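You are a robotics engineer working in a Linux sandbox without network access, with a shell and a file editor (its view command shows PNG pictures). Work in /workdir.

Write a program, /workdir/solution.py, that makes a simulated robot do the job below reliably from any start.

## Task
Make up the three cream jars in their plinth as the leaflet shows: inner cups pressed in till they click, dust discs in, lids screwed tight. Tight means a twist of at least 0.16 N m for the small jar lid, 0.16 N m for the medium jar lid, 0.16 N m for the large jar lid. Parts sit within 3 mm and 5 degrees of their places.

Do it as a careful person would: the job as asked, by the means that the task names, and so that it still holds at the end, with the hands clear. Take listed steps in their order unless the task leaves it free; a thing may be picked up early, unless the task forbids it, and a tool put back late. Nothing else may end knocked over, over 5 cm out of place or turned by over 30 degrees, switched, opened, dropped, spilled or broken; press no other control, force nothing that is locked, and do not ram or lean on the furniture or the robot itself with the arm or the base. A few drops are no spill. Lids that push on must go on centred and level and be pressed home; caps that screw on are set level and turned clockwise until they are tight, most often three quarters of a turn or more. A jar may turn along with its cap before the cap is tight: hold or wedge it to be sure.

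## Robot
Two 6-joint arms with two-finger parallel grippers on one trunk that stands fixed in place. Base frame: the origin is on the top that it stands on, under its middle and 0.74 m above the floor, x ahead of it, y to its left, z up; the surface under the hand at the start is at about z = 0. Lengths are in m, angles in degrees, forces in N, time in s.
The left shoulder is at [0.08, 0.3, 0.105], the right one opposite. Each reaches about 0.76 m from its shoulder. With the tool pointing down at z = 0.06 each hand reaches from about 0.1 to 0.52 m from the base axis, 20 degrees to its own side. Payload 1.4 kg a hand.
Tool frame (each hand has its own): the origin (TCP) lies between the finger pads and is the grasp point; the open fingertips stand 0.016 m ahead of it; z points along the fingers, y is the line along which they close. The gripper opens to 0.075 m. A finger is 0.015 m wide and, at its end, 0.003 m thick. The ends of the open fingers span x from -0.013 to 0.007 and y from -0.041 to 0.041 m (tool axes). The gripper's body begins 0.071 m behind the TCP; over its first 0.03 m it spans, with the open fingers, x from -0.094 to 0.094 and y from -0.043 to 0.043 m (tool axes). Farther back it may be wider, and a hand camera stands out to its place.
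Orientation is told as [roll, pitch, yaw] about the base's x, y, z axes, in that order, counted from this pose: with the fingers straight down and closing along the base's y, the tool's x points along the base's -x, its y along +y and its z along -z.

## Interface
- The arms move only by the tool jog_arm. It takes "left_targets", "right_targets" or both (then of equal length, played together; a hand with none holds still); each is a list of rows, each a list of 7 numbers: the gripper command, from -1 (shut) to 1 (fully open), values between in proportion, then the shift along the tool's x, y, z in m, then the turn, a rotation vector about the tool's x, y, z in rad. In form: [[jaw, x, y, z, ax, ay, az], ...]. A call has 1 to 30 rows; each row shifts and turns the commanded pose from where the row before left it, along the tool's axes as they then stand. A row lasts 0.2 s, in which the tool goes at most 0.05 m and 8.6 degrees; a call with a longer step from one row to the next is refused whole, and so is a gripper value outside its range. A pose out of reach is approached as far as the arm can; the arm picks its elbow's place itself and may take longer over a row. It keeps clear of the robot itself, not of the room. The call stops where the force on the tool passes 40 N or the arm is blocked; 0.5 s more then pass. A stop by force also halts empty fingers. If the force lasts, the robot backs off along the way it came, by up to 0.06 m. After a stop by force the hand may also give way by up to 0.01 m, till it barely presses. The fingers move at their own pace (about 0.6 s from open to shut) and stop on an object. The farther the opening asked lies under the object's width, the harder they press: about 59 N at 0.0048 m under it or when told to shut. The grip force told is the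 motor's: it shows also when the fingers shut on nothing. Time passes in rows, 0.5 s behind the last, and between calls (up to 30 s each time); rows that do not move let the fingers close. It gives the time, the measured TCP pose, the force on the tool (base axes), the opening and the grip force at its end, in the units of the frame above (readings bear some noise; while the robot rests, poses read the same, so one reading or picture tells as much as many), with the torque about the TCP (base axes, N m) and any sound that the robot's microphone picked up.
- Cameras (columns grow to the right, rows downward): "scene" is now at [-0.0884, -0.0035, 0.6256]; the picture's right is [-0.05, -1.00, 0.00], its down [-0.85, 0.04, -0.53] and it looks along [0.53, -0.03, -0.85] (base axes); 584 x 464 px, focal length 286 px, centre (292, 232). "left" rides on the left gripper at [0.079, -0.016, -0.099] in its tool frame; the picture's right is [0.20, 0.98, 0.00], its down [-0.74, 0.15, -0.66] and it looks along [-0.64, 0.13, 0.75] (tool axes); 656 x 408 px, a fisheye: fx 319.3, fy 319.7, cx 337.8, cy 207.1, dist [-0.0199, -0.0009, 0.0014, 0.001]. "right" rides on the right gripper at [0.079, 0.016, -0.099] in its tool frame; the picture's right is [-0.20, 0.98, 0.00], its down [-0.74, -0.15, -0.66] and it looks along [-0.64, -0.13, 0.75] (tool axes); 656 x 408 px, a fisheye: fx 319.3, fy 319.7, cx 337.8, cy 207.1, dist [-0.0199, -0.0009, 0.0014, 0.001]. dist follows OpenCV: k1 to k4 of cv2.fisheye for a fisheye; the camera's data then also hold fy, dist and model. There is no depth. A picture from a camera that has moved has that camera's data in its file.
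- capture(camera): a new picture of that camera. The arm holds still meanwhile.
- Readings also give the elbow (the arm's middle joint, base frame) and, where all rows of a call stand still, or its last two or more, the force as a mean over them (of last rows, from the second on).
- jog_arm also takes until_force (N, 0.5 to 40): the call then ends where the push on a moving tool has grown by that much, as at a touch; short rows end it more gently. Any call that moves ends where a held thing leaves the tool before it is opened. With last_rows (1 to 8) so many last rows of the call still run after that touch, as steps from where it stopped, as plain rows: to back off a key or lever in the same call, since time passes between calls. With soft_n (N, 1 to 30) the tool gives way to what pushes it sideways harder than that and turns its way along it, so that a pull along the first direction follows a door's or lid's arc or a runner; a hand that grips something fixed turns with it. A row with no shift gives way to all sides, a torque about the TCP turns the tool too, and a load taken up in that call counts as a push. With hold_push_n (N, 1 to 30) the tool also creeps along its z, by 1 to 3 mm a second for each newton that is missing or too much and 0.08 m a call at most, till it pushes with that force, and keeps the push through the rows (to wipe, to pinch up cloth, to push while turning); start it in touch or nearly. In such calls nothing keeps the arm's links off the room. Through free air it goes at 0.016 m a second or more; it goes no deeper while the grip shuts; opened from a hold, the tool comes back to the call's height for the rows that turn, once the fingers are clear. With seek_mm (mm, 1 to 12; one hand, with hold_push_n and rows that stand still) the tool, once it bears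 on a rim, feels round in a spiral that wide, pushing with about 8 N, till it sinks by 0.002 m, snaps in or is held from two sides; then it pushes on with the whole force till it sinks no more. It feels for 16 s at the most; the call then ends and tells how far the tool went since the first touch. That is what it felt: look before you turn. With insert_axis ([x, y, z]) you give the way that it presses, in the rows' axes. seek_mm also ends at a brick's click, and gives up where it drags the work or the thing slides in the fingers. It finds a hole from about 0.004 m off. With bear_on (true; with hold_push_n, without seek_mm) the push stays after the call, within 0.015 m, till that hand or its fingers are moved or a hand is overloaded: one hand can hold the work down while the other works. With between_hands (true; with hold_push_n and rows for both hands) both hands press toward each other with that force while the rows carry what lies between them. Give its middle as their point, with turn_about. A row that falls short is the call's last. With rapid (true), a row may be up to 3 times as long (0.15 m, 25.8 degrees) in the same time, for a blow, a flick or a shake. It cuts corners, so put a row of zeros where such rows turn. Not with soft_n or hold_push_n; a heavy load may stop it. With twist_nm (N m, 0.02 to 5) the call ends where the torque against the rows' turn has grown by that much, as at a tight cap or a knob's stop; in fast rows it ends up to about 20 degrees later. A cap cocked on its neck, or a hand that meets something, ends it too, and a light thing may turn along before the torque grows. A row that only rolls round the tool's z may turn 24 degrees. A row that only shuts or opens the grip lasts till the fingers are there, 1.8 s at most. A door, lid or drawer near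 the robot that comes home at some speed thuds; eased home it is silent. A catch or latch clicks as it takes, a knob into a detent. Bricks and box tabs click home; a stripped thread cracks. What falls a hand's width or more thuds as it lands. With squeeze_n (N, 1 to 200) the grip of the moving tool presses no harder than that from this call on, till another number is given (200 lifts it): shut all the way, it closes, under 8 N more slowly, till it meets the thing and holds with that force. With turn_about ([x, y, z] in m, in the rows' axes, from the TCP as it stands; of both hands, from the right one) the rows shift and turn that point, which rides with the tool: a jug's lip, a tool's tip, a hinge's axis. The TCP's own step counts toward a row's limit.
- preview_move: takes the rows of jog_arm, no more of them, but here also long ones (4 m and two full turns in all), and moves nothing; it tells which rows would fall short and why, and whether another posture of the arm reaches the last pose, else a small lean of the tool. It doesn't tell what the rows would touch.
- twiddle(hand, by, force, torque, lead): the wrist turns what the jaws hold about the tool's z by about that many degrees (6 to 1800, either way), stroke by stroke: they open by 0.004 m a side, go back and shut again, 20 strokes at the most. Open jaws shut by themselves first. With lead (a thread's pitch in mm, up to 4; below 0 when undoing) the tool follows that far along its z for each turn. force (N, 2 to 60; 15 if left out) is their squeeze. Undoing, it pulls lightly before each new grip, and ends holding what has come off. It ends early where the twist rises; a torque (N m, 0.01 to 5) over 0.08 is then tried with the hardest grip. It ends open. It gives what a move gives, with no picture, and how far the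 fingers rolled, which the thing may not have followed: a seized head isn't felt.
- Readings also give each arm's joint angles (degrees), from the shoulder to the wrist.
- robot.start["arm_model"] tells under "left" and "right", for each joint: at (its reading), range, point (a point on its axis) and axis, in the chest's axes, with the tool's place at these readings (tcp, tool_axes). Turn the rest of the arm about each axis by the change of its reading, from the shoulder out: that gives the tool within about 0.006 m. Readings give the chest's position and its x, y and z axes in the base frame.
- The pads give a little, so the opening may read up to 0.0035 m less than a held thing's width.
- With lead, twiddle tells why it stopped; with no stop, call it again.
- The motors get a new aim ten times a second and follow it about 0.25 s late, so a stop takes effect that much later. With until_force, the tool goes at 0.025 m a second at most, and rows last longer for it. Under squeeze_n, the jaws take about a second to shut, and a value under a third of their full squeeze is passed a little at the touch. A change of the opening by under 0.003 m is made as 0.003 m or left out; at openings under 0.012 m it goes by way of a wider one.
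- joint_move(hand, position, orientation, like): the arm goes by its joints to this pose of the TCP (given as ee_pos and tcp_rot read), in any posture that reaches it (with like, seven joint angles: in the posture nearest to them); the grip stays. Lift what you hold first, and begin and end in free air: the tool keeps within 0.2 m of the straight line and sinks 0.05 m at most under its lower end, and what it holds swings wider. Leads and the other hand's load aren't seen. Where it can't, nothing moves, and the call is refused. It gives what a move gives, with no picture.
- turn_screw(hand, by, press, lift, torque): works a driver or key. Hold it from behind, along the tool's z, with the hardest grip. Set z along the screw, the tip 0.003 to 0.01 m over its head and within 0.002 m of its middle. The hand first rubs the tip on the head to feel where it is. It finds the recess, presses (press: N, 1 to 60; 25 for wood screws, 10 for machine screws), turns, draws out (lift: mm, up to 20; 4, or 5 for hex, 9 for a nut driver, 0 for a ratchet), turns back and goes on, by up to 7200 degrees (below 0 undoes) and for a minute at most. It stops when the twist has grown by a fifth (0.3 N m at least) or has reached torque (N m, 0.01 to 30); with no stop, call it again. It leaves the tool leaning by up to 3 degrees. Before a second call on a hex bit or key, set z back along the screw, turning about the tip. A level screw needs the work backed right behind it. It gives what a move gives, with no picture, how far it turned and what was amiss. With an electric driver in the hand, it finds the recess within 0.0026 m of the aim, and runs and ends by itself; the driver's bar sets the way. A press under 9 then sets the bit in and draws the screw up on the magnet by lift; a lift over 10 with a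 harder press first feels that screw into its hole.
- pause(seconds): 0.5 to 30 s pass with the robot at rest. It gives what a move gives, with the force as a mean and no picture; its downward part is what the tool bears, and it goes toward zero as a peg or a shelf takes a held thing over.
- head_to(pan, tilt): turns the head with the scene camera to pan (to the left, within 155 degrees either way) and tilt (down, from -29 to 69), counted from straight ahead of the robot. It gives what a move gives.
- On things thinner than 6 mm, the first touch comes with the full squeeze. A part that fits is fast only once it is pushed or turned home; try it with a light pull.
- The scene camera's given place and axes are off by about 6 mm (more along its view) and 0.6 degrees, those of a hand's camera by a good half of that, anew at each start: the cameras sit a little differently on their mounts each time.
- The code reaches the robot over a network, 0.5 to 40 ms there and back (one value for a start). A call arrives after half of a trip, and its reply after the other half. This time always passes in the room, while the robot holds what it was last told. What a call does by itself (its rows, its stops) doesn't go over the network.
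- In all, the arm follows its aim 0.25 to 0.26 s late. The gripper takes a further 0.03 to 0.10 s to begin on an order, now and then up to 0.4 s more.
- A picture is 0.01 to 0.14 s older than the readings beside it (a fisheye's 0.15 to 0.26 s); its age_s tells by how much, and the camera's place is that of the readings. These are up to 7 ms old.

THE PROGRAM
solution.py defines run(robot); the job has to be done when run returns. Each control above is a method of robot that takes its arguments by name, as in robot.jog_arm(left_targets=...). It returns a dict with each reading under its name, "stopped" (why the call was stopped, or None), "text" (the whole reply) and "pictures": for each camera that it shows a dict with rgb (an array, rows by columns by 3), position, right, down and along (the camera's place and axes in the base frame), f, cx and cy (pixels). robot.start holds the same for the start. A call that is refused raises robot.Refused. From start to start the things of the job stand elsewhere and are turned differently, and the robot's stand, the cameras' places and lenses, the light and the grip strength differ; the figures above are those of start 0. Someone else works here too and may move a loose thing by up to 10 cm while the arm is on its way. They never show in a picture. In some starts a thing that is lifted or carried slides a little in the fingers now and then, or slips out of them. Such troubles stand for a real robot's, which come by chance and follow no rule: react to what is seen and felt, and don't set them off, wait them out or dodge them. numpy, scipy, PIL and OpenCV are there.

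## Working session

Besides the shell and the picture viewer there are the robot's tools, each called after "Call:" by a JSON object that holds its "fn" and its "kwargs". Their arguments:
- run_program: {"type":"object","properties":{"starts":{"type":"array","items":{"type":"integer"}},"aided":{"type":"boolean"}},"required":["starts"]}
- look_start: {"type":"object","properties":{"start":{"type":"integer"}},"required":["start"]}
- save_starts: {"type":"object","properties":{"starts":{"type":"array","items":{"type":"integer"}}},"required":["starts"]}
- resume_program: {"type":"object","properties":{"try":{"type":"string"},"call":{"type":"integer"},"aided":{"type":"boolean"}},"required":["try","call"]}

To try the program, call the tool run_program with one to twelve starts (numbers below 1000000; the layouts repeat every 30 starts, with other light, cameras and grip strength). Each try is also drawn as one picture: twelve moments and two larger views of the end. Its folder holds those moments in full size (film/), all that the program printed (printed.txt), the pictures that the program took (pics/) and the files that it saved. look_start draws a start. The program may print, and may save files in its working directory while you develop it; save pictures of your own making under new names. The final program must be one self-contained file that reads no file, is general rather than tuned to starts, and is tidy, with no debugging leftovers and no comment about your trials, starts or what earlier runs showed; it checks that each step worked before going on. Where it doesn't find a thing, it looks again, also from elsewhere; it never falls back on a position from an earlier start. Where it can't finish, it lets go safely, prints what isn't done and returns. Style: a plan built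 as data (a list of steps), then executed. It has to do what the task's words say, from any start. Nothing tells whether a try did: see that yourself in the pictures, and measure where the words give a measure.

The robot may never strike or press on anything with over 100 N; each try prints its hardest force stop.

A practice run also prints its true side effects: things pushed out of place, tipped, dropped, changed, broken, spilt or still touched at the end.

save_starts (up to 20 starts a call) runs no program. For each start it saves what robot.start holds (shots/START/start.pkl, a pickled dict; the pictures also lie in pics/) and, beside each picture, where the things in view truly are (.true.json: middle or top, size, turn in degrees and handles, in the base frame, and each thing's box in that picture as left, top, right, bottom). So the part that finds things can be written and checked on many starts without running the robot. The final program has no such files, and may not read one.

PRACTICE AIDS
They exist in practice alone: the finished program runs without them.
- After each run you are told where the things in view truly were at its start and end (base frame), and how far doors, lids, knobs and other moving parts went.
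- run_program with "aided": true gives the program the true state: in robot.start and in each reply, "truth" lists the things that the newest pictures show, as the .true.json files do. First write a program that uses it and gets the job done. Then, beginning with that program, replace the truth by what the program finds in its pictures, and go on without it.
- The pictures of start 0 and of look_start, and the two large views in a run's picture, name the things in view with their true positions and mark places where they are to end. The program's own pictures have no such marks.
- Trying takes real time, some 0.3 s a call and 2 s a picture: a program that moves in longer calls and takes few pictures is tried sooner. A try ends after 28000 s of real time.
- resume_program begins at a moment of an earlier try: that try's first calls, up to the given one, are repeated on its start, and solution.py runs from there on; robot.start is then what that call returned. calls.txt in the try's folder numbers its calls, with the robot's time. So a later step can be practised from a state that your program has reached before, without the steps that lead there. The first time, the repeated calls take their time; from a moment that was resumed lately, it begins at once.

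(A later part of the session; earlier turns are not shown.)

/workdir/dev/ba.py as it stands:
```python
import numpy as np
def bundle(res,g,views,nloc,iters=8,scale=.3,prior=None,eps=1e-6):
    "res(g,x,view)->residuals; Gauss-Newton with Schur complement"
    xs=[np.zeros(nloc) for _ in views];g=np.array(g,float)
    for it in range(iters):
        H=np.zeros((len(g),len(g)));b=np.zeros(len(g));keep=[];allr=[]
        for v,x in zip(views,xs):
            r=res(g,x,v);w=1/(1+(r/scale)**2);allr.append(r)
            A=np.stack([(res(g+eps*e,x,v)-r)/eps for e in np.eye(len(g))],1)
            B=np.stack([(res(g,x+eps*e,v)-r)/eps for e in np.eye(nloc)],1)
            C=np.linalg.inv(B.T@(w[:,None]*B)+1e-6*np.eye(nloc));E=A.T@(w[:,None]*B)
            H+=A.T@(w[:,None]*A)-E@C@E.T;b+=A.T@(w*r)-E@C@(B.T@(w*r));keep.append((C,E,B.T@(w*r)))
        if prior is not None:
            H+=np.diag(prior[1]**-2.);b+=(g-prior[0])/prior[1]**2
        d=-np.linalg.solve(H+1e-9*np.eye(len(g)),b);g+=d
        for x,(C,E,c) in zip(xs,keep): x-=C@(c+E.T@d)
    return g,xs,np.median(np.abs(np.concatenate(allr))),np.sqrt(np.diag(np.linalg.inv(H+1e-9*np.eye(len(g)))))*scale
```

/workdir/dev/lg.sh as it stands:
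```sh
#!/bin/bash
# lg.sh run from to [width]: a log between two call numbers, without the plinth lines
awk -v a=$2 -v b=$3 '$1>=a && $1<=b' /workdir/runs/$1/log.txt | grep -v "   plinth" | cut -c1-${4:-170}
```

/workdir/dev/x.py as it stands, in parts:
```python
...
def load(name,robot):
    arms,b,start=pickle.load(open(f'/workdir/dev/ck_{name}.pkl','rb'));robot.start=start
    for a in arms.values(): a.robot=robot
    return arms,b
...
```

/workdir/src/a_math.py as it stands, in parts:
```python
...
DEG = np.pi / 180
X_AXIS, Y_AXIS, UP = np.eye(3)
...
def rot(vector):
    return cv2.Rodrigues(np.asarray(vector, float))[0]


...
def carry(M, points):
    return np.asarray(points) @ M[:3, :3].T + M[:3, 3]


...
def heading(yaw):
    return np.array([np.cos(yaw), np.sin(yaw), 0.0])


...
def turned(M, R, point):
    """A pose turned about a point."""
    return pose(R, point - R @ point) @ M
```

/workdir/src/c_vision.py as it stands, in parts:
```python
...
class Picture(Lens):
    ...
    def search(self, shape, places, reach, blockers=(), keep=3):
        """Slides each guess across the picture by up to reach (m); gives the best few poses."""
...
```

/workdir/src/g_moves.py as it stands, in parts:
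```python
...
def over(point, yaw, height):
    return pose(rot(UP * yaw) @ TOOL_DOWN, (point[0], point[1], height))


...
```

```bash
cd /workdir && python3 - <<'EOF'
import pickle
out=pickle.load(open('runs/020_start0/preview.pkl','rb'))
print(out[30][3].keys())
for i in (30,32,33,84,85): print(out[i][:3], out[i][3]['text'][:700]); print()
EOF
```

```text
dict_keys(['stopped', 'text', 'right hand would fall short', 'truth'])
(0.012, 0, -40) right hand would fall short: row 18, 19, 20 (row 18: the arm would meet the robot's body; short by 0.009 m and 0.0 degrees; no clear posture reaches the last pose from here)

(0.012, 0, 0) right hand would fall short: row 10, 11, 12, 13, 14, 15, 16, 17, 18, 19, 20 (row 10: the arm would meet the robot's body; short by 0.006 m and 0.0 degrees; no clear posture reaches the last pose from here)

(0.012, 0, 20) right hand would fall short: row 10, 11, 12, 13, 14, 15, 16, 17, 18, 19, 20 (row 10: the arm would meet the robot's body; short by 0.005 m and 0.0 degrees; no clear posture reaches the last pose from here)

(0.04, 0, 0) right hand would fall short: row 11, 12, 13, 14, 15, 16, 17, 18, 19, 20 (row 11: the arm would meet the robot's body; short by 0.008 m and 0.0 degrees; no clear posture reaches the last pose from here)

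(0.04, 0, 20) right hand would fall short: row 11, 12, 13, 14, 15, 16, 17, 18, 19, 20 (row 11: the arm would meet the robot's body; short by 0.007 m and 0.0 degrees; no clear posture reaches the last pose from here)
```

```bash
cd /workdir && python3 - <<'EOF'
import pickle,re,collections
out=pickle.load(open('runs/020_start0/preview.pkl','rb'))
tab=collections.defaultdict(list); why=collections.Counter()
for z,lean,yaw,r,t in out:
    m=re.search(r'\(row (\d+): ([^;]*); short by ([\d.]+) m',r['text'])
    if m:
        why[m[2]]+=1
        tab[z,lean].append('%3d%s'%(round(250-10*(int(m[1])-1)+1000*float(m[3])), 'b' if 'body' in m[2] else 'j'))
    else: tab[z,lean].append('  - '); why[r['text'][:80]]+=1
print(' '*13,' '.join('%4d'%y for y in range(-120,121,20)))
for k,v in tab.items(): print('%.3f %4d   '%k,' '.join(v))
print(why)
EOF
```

```text
              -120 -100  -80  -60  -40  -20    0   20   40   60   80  100  120
0.012  -24    118b 104b 101b  87b   -   75b 119b 119b  91b  91b 101b 104b 123b
0.012  -12    134b 117b 114b 102b  75b 100b 142b 141b 112b 105b 114b 117b 140b
0.012    0    146b 130b 128b 115b  89b 129b 166b 165b 135b 115b 123b 130b 151b
0.012   12    151b 134b 131b 121b 120b 155b 190b 190b 162b 114b 121b 134b 151b
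0.040  -24    119b 106b 104b  95b  72b   -  107b 106b  87b  97b 102b 107b 122b
0.040  -12    134b 118b 117b 107b  82b  85b 132b 132b 107b 110b 117b 118b 140b
0.040    0    151b 135b 131b 118b  94b 110b 158b 157b 131b 123b 131b 135b 155b
0.040   12    162b 148b 144b 133b 109b 142b 184b 182b 152b 135b 140b 147b 168b
0.075  -24    112b 110b 108b 103b  87b  67b  94b  88b  92b 104b 107b 110b 112b
0.075  -12    126b 114b 112b 107b  89b  69b 108b 105b  93b 108b 111b 114b 126b
0.075    0    142b 124b 124b 114b  94b  74b 131b 131b 105b 116b 122b 124b 145b
0.075   12    161b 142b 138b 127b 103b 102b 165b 165b 137b 131b 138b 142b 165b
0.134  -24    251j 252j 251j 252j 252j 251j 252j 251j 252j 252j 252j 252j 252j
0.134  -12    252j 245j 180j 151j 130j 121j 119j 121j 130j 151j 180j 245j 253j
0.134    0    136j 118j 105b 104b  89b  77j  77j  77j  93b 104b 104j 120j 137j
0.134   12    110j 106b 104b 103b  89b  70b  79b  76b  92b 102b 100b 102b 111j
Counter({"the arm would meet the robot's body": 170, 'joint 4 at its end (1 is at the shoulder)': 36, 'every row is in reach': 2})
```

```bash
cd /workdir && cat > /tmp/selfc.py <<'EOF'
import pickle,re,sys
sys.path.insert(0,'src')
from g_moves import *
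out=pickle.load(open('runs/020_start0/preview.pkl','rb'))
data=[]
for z,lean,yaw,r,t in out:
    m=re.search(r'\(row (\d+): ([^;]*); short by ([\d.]+) m',r['text'])
    if m and 'body' in m[2]: data.append((z,lean,yaw,0.25-0.01*(int(m[1])-1)+float(m[3])))
def P(z,lean,yaw,r):
    g=over(r*heading(0),yaw*DEG,z); return turned(g,rot(np.cross(heading(0),UP)*lean*DEG),g[:3,3])
def limit(z,lean,yaw,pts,rad):
    rs=np.arange(0.25,0.05,-0.002)
    q=carry(P(z,lean,yaw,0),pts)
    for r in rs:
        if (np.hypot(q[:,0]+r,q[:,1])<rad).any(): return r
    return 0.05
# spheres in the tool frame: camera stalk, two ends of the rail
from scipy.optimize import minimize
def model(p):
    pts=np.array([[p[0],p[1],p[2]],[p[3],p[4],p[5]],[p[3],-p[4],p[5]],[p[6],0,p[7]]])
    return pts,np.array([p[8],p[9],p[9],p[10]])
def cost(p):
    pts,rad=model(p); e=np.array([limit(z,l,y,pts,rad)-r for z,l,y,r in data]); return np.mean(np.where(e<0,8*e*e,e*e))*1e6
p0=np.array([0.09,0.016,-0.1,-0.04,0.05,-0.09,-0.09,-0.09,0.07,0.07,0.06])
res=minimize(cost,p0,method='Nelder-Mead',options=dict(maxfev=1500,initial_simplex=p0+np.vstack([np.zeros(11),0.015*np.eye(11)])))
print(res.fun,res.x.round(3))
pts,rad=model(res.x); e=np.array([limit(z,l,y,pts,rad)-r for z,l,y,r in data])*1e3
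print(np.percentile(e,[0,5,25,50,75,95,100]))
EOF
OMP_NUM_THREADS=1 timeout 550 python3 /tmp/selfc.py
```

```text
449.4941176470591 [ 0.095  0.019 -0.085 -0.025  0.037 -0.043 -0.12  -0.099  0.067  0.105
  0.041]
[-16.    -9.    -1.     6.    14.    39.55 100.  ]
```

```bash
cd /workdir && cat > /tmp/selfc.py <<'EOF'
import pickle,re,sys
sys.path.insert(0,'src')
from g_moves import *
out=pickle.load(open('runs/020_start0/preview.pkl','rb'))
data=[]
for z,lean,yaw,r,t in out:
    m=re.search(r'\(row (\d+): ([^;]*); short by ([\d.]+) m',r['text'])
    if m and 'body' in m[2]: data.append((z,lean,yaw,0.25-0.01*(int(m[1])-1)+float(m[3])))
def P(z,lean,yaw,r):
    g=over(r*heading(0),yaw*DEG,z); return turned(g,rot(np.cross(heading(0),UP)*lean*DEG),g[:3,3])
Ms=np.array([P(z,l,y,0) for z,l,y,r in data]); R=np.array([d[3] for d in data])
def limits(p):
    pts=np.array([[p[0],p[1],p[2]],[p[3],p[4],p[5]],[p[3],-p[4],p[5]],[p[6],0,p[7]]]); rad=np.array([p[8],p[9],p[9],p[10]])
    q=np.einsum('nij,kj->nki',Ms[:,:3,:3],pts)+Ms[:,None,:3,3]
    s=rad**2-q[...,1]**2-(q[...,2]-p[11]).clip(0)**2
    return np.where(s>0,np.sqrt(s.clip(0))-q[...,0],0).max(1)
def cost(p):
    e=limits(p)-R; return np.mean(np.where(e<0,10*e*e,e*e))*1e6
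from scipy.optimize import differential_evolution as de
res=de(cost,[(0.03,0.13),(0,0.03),(-0.14,-0.06),(-0.08,0.03),(0,0.06),(-0.15,-0.03),(-0.13,0),(-0.2,-0.03),(0.04,0.13),(0.04,0.13),(0.03,0.14),(0.05,0.25)],maxiter=500,seed=1,tol=1e-4)
print(res.fun,res.x.round(3)); e=(limits(res.x.round(3))-R)*1e3
print(np.percentile(e,[0,5,25,50,75,95,100]).round())
EOF
OMP_NUM_THREADS=1 timeout 550 python3 /tmp/selfc.py
```

```text
133.83477807372307 [ 0.098  0.02  -0.088 -0.019  0.012 -0.051 -0.121 -0.065  0.072  0.121
  0.14   0.117]
[-12.  -4.   1.   5.  10.  22.  42.]
```

```bash
cd /workdir && ls dev; ls runs/015_start*/v*.jpg | wc -l; ls runs/015_start22/v*.jpg | head -40 | xargs -n1 basename | tr '\n' ' '; dev/lg.sh 015_start22 1270 1320 150
```

```text
__pycache__
ba.py
c1.py
c2.py
cal.pkl
chains.pkl
ck_lid0.pkl
ck_lid1.pkl
ck_lid2.pkl
dims.py
exp_preview.py
f1.py
f2.py
f3.py
f_eyes_old.py
fing.npy
fit0.py
fit1.py
fr.py
g1.py
g2.py
k1.py
k2.py
kin.py
lg.sh
lib0.py
m1.py
m2.py
mont.py
s0.py
s1.py
s2.py
s3.py
s4.py
t1.py
t2.py
trace.py
v1.py
v2.py
x.py
99
v0776_grip.jpg v0781_grip.jpg v1298_grip.jpg v1334_grip.jpg v1345_grip.jpg v1394_grip.jpg v1402_grip.jpg v1406_grip.jpg v1444_grip.jpg v1455_grip.jpg v1463_grip.jpg v1506_grip.jpg v1556_grip.jpg 1272 1611   survey ['mcup', 'slid'] none []
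1272 1611   choose small jar lid [163.6 -16.8  10.9] t1 ['left'] ('left', 'pitch 0', 0.06)
1275 1614   poise True small jar lid [165.3 -16.3  11.2] t1 s0.85/77  TRUE [160. -22.  13.] t0 y-28.0 [0.0, 0.025]
1279 1620   shut l p[165.2 -16.3  22. ] q6 2 room 30 F[0.01, 1.26, 0.72] M0.03 w41.2
1283 1623   grip True s0.65/46 [ 1.5  0.  21.4] [0.2 0.4] w41.2
1288 1630   grip True s0.58/42 [ 0.9  0.2 22.4] [-0.5  0.7] w41.2
1288 1630   jar s0.92/14 [-0.7  0.6  0.1 -0.1 -0.  -0. ]
1296 1636   unsettled [-0.3 -0.7  1.2] 0.2
1298 1637   grip False s0.37/27 [ 0.9  0.2 22.4] [-0.5  0.7] w41.2
1298 1637   jar s0.91/10 [-0.7  0.6  0.1 -0.1 -0.  -0. ]
1298 1637   line_up TROUBLE it has slid askew in the fingers
1303 1642   grip True s0.66/48 [ 0.8  0.3 22.7] [-0.2  1.2] w41.2
1303 1642   survey [] none []
1306 1646    ! jog_arm stopped in row 1 (left hand): the force on the tool changed by as much as was asked; the commanded pose now lies on the row's l
1311 1650   released l p[238.1 121.4  73.5] q6 -83 room 28 F[-0.3, 0.9, -1.3] M0.04 w58.1
1311 1650   set down l p[238.1 121.4  73.5] q6 -83 room 28 F[-0.3, 0.9, -1.3] M0.04 w58.1
1313 1652   choose small jar lid [239.9 120.9  20.5] t0 ['left'] ('left', 'pitch 0', 0.06)
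1317 1658   survey ['slid'] none []
1317 1658   choose small jar lid [239.5 120.4  21.1] t0 ['left'] ('left', 'pitch 0', 0.06)
1320 1660   poise True small jar lid [239.4 120.6  20.8] t0 s0.82/73  TRUE [236. 115.  21.] t0 y-98.0 [0.008, 0.033]
```

View /workdir/runs/015_start22/v1298_grip.jpg

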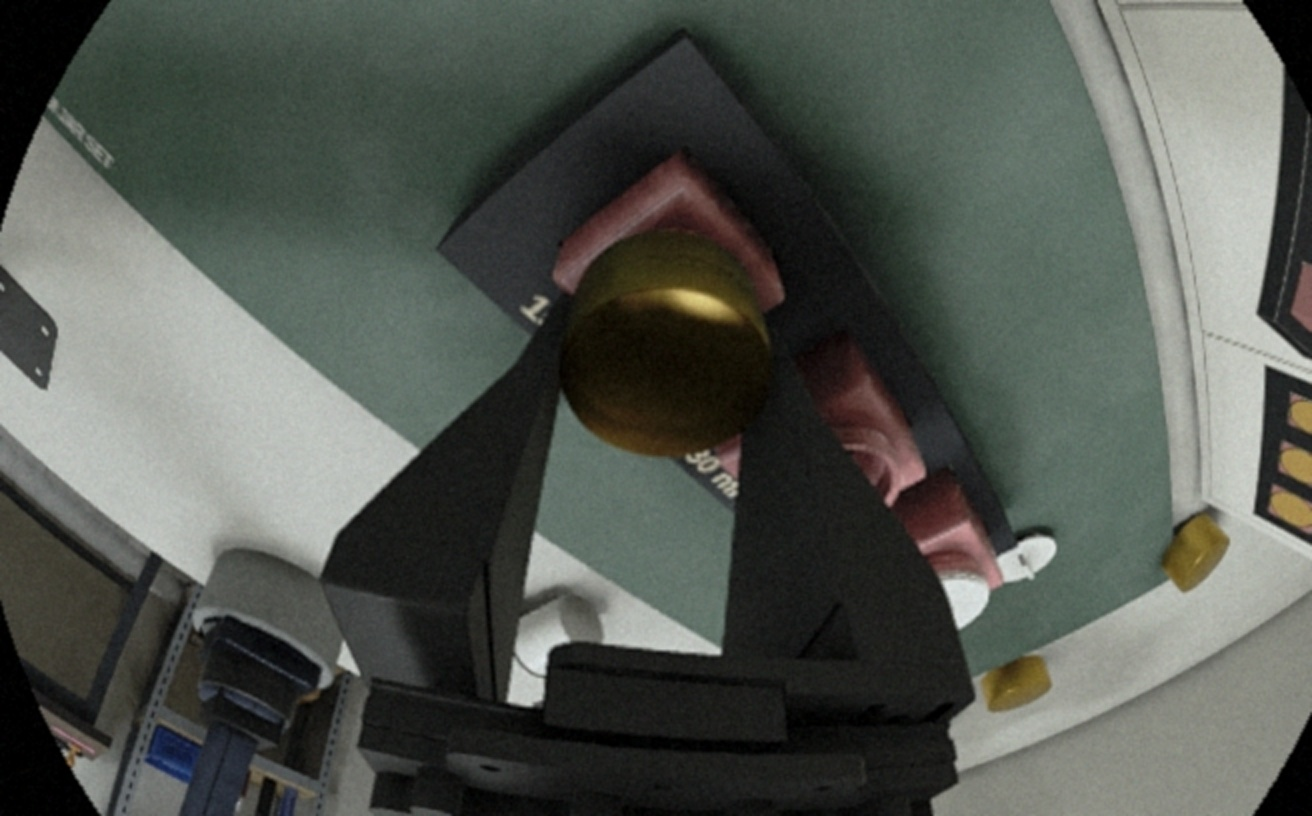

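```bash
cd /workdir && awk '/STEP put in the small dust disc/,/FAILED/' runs/015_start7/log.txt | grep -v "   plinth" | cut -c1-170 | head -24; echo; awk '/STEP put in the medium inner cup/,/FAILED/' runs/015_start22/log.txt | grep -v "   plinth" | cut -c1-170 | head -60; head -c 1500 dev/g2.py
```

```text
703 816 STEP put in the small dust disc
703 816   choose small dust disc [ 112.6 -156.9    8.8] t1 ['left'] ('left', 'pitch 0', 0.020499999999999997)
706 821   survey ['sdisc'] none []
706 821   choose small dust disc [ 112.7 -158.7    8.2] t2 ['left'] ('left', 'pitch 0', 0.020499999999999997)
709 823   poise True small dust disc [ 112.5 -157.9    8.2] t1 s0.76/76  TRUE [  94. -155.    8.] t0 y112.0 [0.0, 0.016]
715 831   unsettled [ -0.6  -4.2 -39.9] 3.5
721 835   take TROUBLE the fingers met something on the way down
726 839   choose small dust disc [ 112.5 -157.9    8.2] t1 ['left'] ('right', 'pitch 16', 0.020499999999999997)
734 848   choose small dust disc [ 112.5 -157.9    8.2] t1 ['left'] ('right', 'pitch 16', 0.020499999999999997)
735 848   choose small dust disc [ 112.5 -157.9    8.2] t1 ['left'] ('right', 'pitch 16', 0.020499999999999997)
736 848   choose small dust disc [ 112.5 -157.9    8.2] t1 ['left'] ('right', 'pitch 16', 0.020499999999999997)
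737 848   choose small dust disc [ 112.5 -157.9    8.2] t1 ['left'] ('right', 'pitch 16', 0.020499999999999997)
737 848 FAILED put in the small dust disc real 895

379 465 STEP put in the medium inner cup
379 465   choose medium inner cup [168.  -20.6  16.8] t88 ['right'] ('right', 'pitch 90', 0.057999999999999996)
382 469   survey ['mcup'] none []
382 469   choose medium inner cup [168.8 -21.2  16.3] t88 ['right'] ('right', 'pitch 90', 0.057999999999999996)
385 472   poise True medium inner cup [169.1 -20.7  14.5] t87 s0.76/109  TRUE [162. -29.  18.] t86 y-95.0 [-0.011, 0.047]
390 480   shut r p[151.2 -20.8  24.2] q6 67 room 36 F[-0.47, 0.24, 1.08] M-0.01 w37.9
394 483   grip True s0.66/87 [-40.2  -0.6  10.7] [57.3  0.5] w37.9
397 486   grip True s0.70/92 [-40.4  -0.7  10.8] [57.3  0.6] w37.9
397 486   survey ['sdisc'] none []
405 493   released r p[ 144.  -104.7   79.3] q6 62 room 24 F[-0.1, -1.5, -2.3] M0.05 w56.0
405 493   set down r p[ 144.  -104.7   79.3] q6 62 room 24 F[-0.1, -1.5, -2.3] M0.05 w56.0
405 493   choose medium inner cup [ 166.  -105.4   20.5] t90 ['right'] ('left', 'pitch 52', 0.057999999999999996)
411 511   survey ['sdisc', 'mcup'] none []
411 511   choose medium inner cup [ 158.3 -106.    18.8] t88 ['right'] ('left', 'pitch 52', 0.057999999999999996)
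414 517   poise True medium inner cup [ 157.4 -104.4   20.4] t89 s0.57/78  TRUE [ 152. -112.   18.] t86 y-97.0 [-0.011, 0.047]
420 522   unsettled [  9.5   2.6 -11. ] 3.4
424 525   take TROUBLE the fingers met something on the way down
429 529   choose medium inner cup [ 157.4 -104.4   20.4] t89 ['right'] ('left', 'pitch 70', 0.057999999999999996)
433 533   survey ['mcup', 'sdisc'] none []
433 533   choose medium inner cup [ 157.5 -106.4   18.4] t87 ['right'] ('right', 'pitch 58', 0.057999999999999996)
433 533   choose medium inner cup [ 157.5 -106.4   18.4] t87 ['right'] ('right', 'pitch 58', 0.057999999999999996)
439 551   survey ['mcup'] none []
439 551   choose medium inner cup [ 156.4 -104.9   18.5] t88 ['right'] ('left', 'pitch 58', 0.057999999999999996)
439 551   choose medium inner cup [ 156.4 -104.9   18.5] t88 ['right'] ('left', 'pitch 58', 0.057999999999999996)
444 565   survey ['mcup'] none []
444 565   choose medium inner cup [ 155.4 -106.    19.2] t88 ['right'] ('left', 'pitch 58', 0.057999999999999996)
447 568   survey ['sdisc'] none ['mcup']
447 568   poise False medium inner cup None s0.15/30  TRUE [ 152. -112.   18.] t86 y-97.0 [-0.011, 0.047]
451 580  overview medium inner cup [ 157.5 -105.9   21.3] t94; medium dust disc [ 387.5 -221.6   17.4] t5; large dust disc [447.7 -60.   18. ] t6; medium jar lid [ 500.5 
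451 580   choose medium inner cup [ 157.5 -105.9   21.3] t94 ['right'] ('left', 'pitch 70', 0.057999999999999996)
455 593   survey ['sdisc', 'mcup'] none []
455 593   choose medium inner cup [ 156.  -106.    18.3] t89 ['right'] ('left', 'pitch 58', 0.057999999999999996)
458 598   survey ['sdisc'] none ['mcup']
458 598   poise False medium inner cup None s0.01/6  TRUE [ 152. -112.   18.] t86 y-97.0 [-0.011, 0.047]
463 608   survey ['ldisc'] none ['mcup']
467 624   survey ['mdisc'] none ['mcup']
471 636   survey ['scup'] none ['mcup']
474 641   survey ['mcup'] none []
474 641   choose medium inner cup [ 157.2 -106.7   18.3] t87 ['right'] ('left', 'pitch 58', 0.057999999999999996)
477 647   survey ['mcup', 'sdisc'] none []
477 647   choose medium inner cup [ 155.4 -105.9   18.6] t89 ['right'] ('left', 'pitch 58', 0.057999999999999996)
480 650   survey ['sdisc'] none ['mcup']
480 650   poise False medium inner cup None s0.05/12  TRUE [ 152. -112.   18.] t86 y-97.0 [-0.011, 0.047]
485 658   survey [] none ['mcup']
489 670   survey ['mdisc'] none ['mcup']
493 681   survey ['scup'] none ['mcup']
496 687   survey [] none ['mcup']
500 700   survey ['sdisc', 'mcup'] none []
500 700   choose medium inner cup [ 156.5 -106.    19.6] t88 ['right'] ('left', 'pitch 58', 0.057999999999999996)
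505 716   survey ['mcup', 'sdisc'] none []
505 716   choose medium inner cup [ 156.  -106.2   18.5] t89 ['right'] ('left', 'pitch 58', 0.057999999999999996)
508 719   survey ['sdisc'] none ['mcup']
508 719   poise False medium inner cup None s0.00/8  TRUE [ 152. -112.   18.] t86 y-97.0 [-0.011, 0.047]
516 732  overview medium inner cup [ 157.6 -106.4   21.4] t94; medium jar lid [ 500.5 -336.8   18.2] t15
516 732   choose medium inner cup [ 157.6 -106.4   21.4] t94 ['right'] ('left', 'pitch 70', 0.057999999999999996)
520 743   survey ['sdisc', 'mcup'] none []
520 743   choose medium inner cup [ 156.2 -106.2   17.8] t88 ['right'] ('left', 'pitch 58', 0.057999999999999996)
523 747   survey ['sdisc'] none ['mcup']
523 747   poise False medium inner cup None s0.01/12  TRUE [ 152. -112.   18.] t86 y-97.0 [-0.011, 0.047]
527 758  overview medium inner cup [ 157.6 -106.    21.4] t94; medium jar lid [ 500.5 -336.7   18.1] t15
import sys,pickle;sys.path.insert(0,'/workdir/src')
from d_arm import *
from ba import bundle
np.set_printoptions(precision=1,suppress=True,linewidth=200)
def hand_shape(opening,sections):
    solids,edges=[],[]
    for side,levels in zip((1,-1),sections):
        rings=np.array([[(x,side*(opening/2+y),z) for x,y in ((near,inner),(near,outer),(far,outer),(far,inner))] for z,near,far,inner,outer in levels])
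        for upper,lower in zip(rings,rings[1:]):
            middle=np.vstack([upper,lower]).mean(0)
            faces=[unit(np.cross(upper[k]-upper[k-1]+lower[k]-lower[k-1],upper[k]-lower[k]+upper[k-1]-lower[k-1])) for k in range(4)]
            faces=[f*np.sign(f@(upper[k]-middle)) for k,f in enumerate(faces)]
            solids.append(Hull(np.vstack([upper,lower])))
            edges+=[line(upper[k],lower[k],faces[k],faces[(k+1)%4],DARK,count=12) for k in (0,1,3)]
            if upper is rings[0] or np.allclose(upper,rings[0]):
                edges+=[line(upper[k-1],upper[k],UP,faces[k],DARK,count=3) for k in (0,1)]
    return Shape(solids,edges)
if __name__=='__main__':
    groups=[]
    CH=pickle.load(open('chains.pkl','rb'))
    for run in ['006_start11','006_start22','006_start23']:
        d=pickle.load(open(f'../runs/{run}/log.pkl','rb'))
        for side in('left','right'):
            ch=CH[run,side][0];groups.append([ch.told_mount,[(Picture(e['pic'],ch.told_mount),e['w']) for e in d['log'] if e['tag']=='jaw' and e['side']==side][:6],np.eye(4),ch.mount()])
    f
```

```bash
cd /workdir && ls runs/015_start22/pics | head -5; ls runs/015_start22/pics | wc -l; sed -n '445,448p;413,414p' runs/015_start22/calls.txt | cut -c1-200; cat dev/mont.py
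```

```text
000_left.json
000_left.png
000_right.json
000_right.png
000_scene.json
526
413 516.8 s pause
414 516.8 s capture
445 567.0 s jog_arm
446 568.0 s pause
447 568.0 s capture
448 572.3 s jog_arm
import sys,cv2,numpy as np
cols=int(sys.argv[1]);x0,y0,x1,y1=map(int,sys.argv[2].split(','));k=float(sys.argv[3])
T=[]
for f in sys.argv[4:]:
    im=cv2.imread(f);s=im.shape[1]//656 or 1
    t=cv2.resize(im[y0*s:y1*s,x0*s:x1*s],None,fx=k/s,fy=k/s,interpolation=cv2.INTER_AREA if k<s else cv2.INTER_CUBIC)
    cv2.putText(t,f.split('/')[-1][:-4],(3,14),0,.5,(255,255,255),1);T.append(t)
while len(T)%cols:T.append(T[0]*0)
cv2.imwrite('/tmp/m.png',np.vstack([np.hstack(T[i:i+cols]) for i in range(0,len(T),cols)]))
```

```bash
cd /workdir && ls runs/015_start22/pics | grep -E "^4[0-5]" | grep png | tr '\n' ' '; python3 dev/mont.py 2 0,0,656,408 1 runs/015_start22/pics/{414,447}_left.png
```

```text
403_right.png 406_right.png 420_right.png 423_right.png 426_right.png 436_right.png 439_right.png 454_left.png 457_left.png [ WARN:0@0.009] global loadsave.cpp:275 findDecoder imread_('runs/015_start22/pics/414_left.png'): can't open/read file: check file path/integrity
Traceback (most recent call last):
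  File "/workdir/dev/mont.py", line 5, in <module>
    im=cv2.imread(f);s=im.shape[1]//656 or 1
                       ^^^^^^^^
AttributeError: 'NoneType' object has no attribute 'shape'
```

View /tmp/m.png

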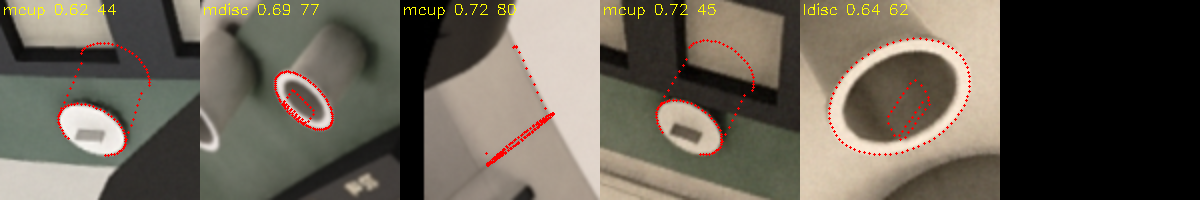

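```bash
cd /workdir && cat > dev/pic.py <<'EOF'
"pic.py run call...: the picture files of these capture calls"
import sys,glob,os
d='/workdir/runs/'+sys.argv[1]
caps=[int(l.split()[0]) for l in open(d+'/calls.txt') if 'capture' in l]
files=sorted((f for f in glob.glob(d+'/pics/*.png') if not os.path.basename(f).startswith('000')),key=lambda f:int(os.path.basename(f).split('_')[0]))
if len(files)!=len(caps): print('count differs',len(files),len(caps),file=sys.stderr)
print(*[files[max(i for i,c in enumerate(caps) if c<=int(a))] for a in sys.argv[2:]])
EOF
python3 dev/mont.py 2 0,0,656,408 1 $(python3 dev/pic.py 015_start22 414 447)
```

```text
(no output)
```

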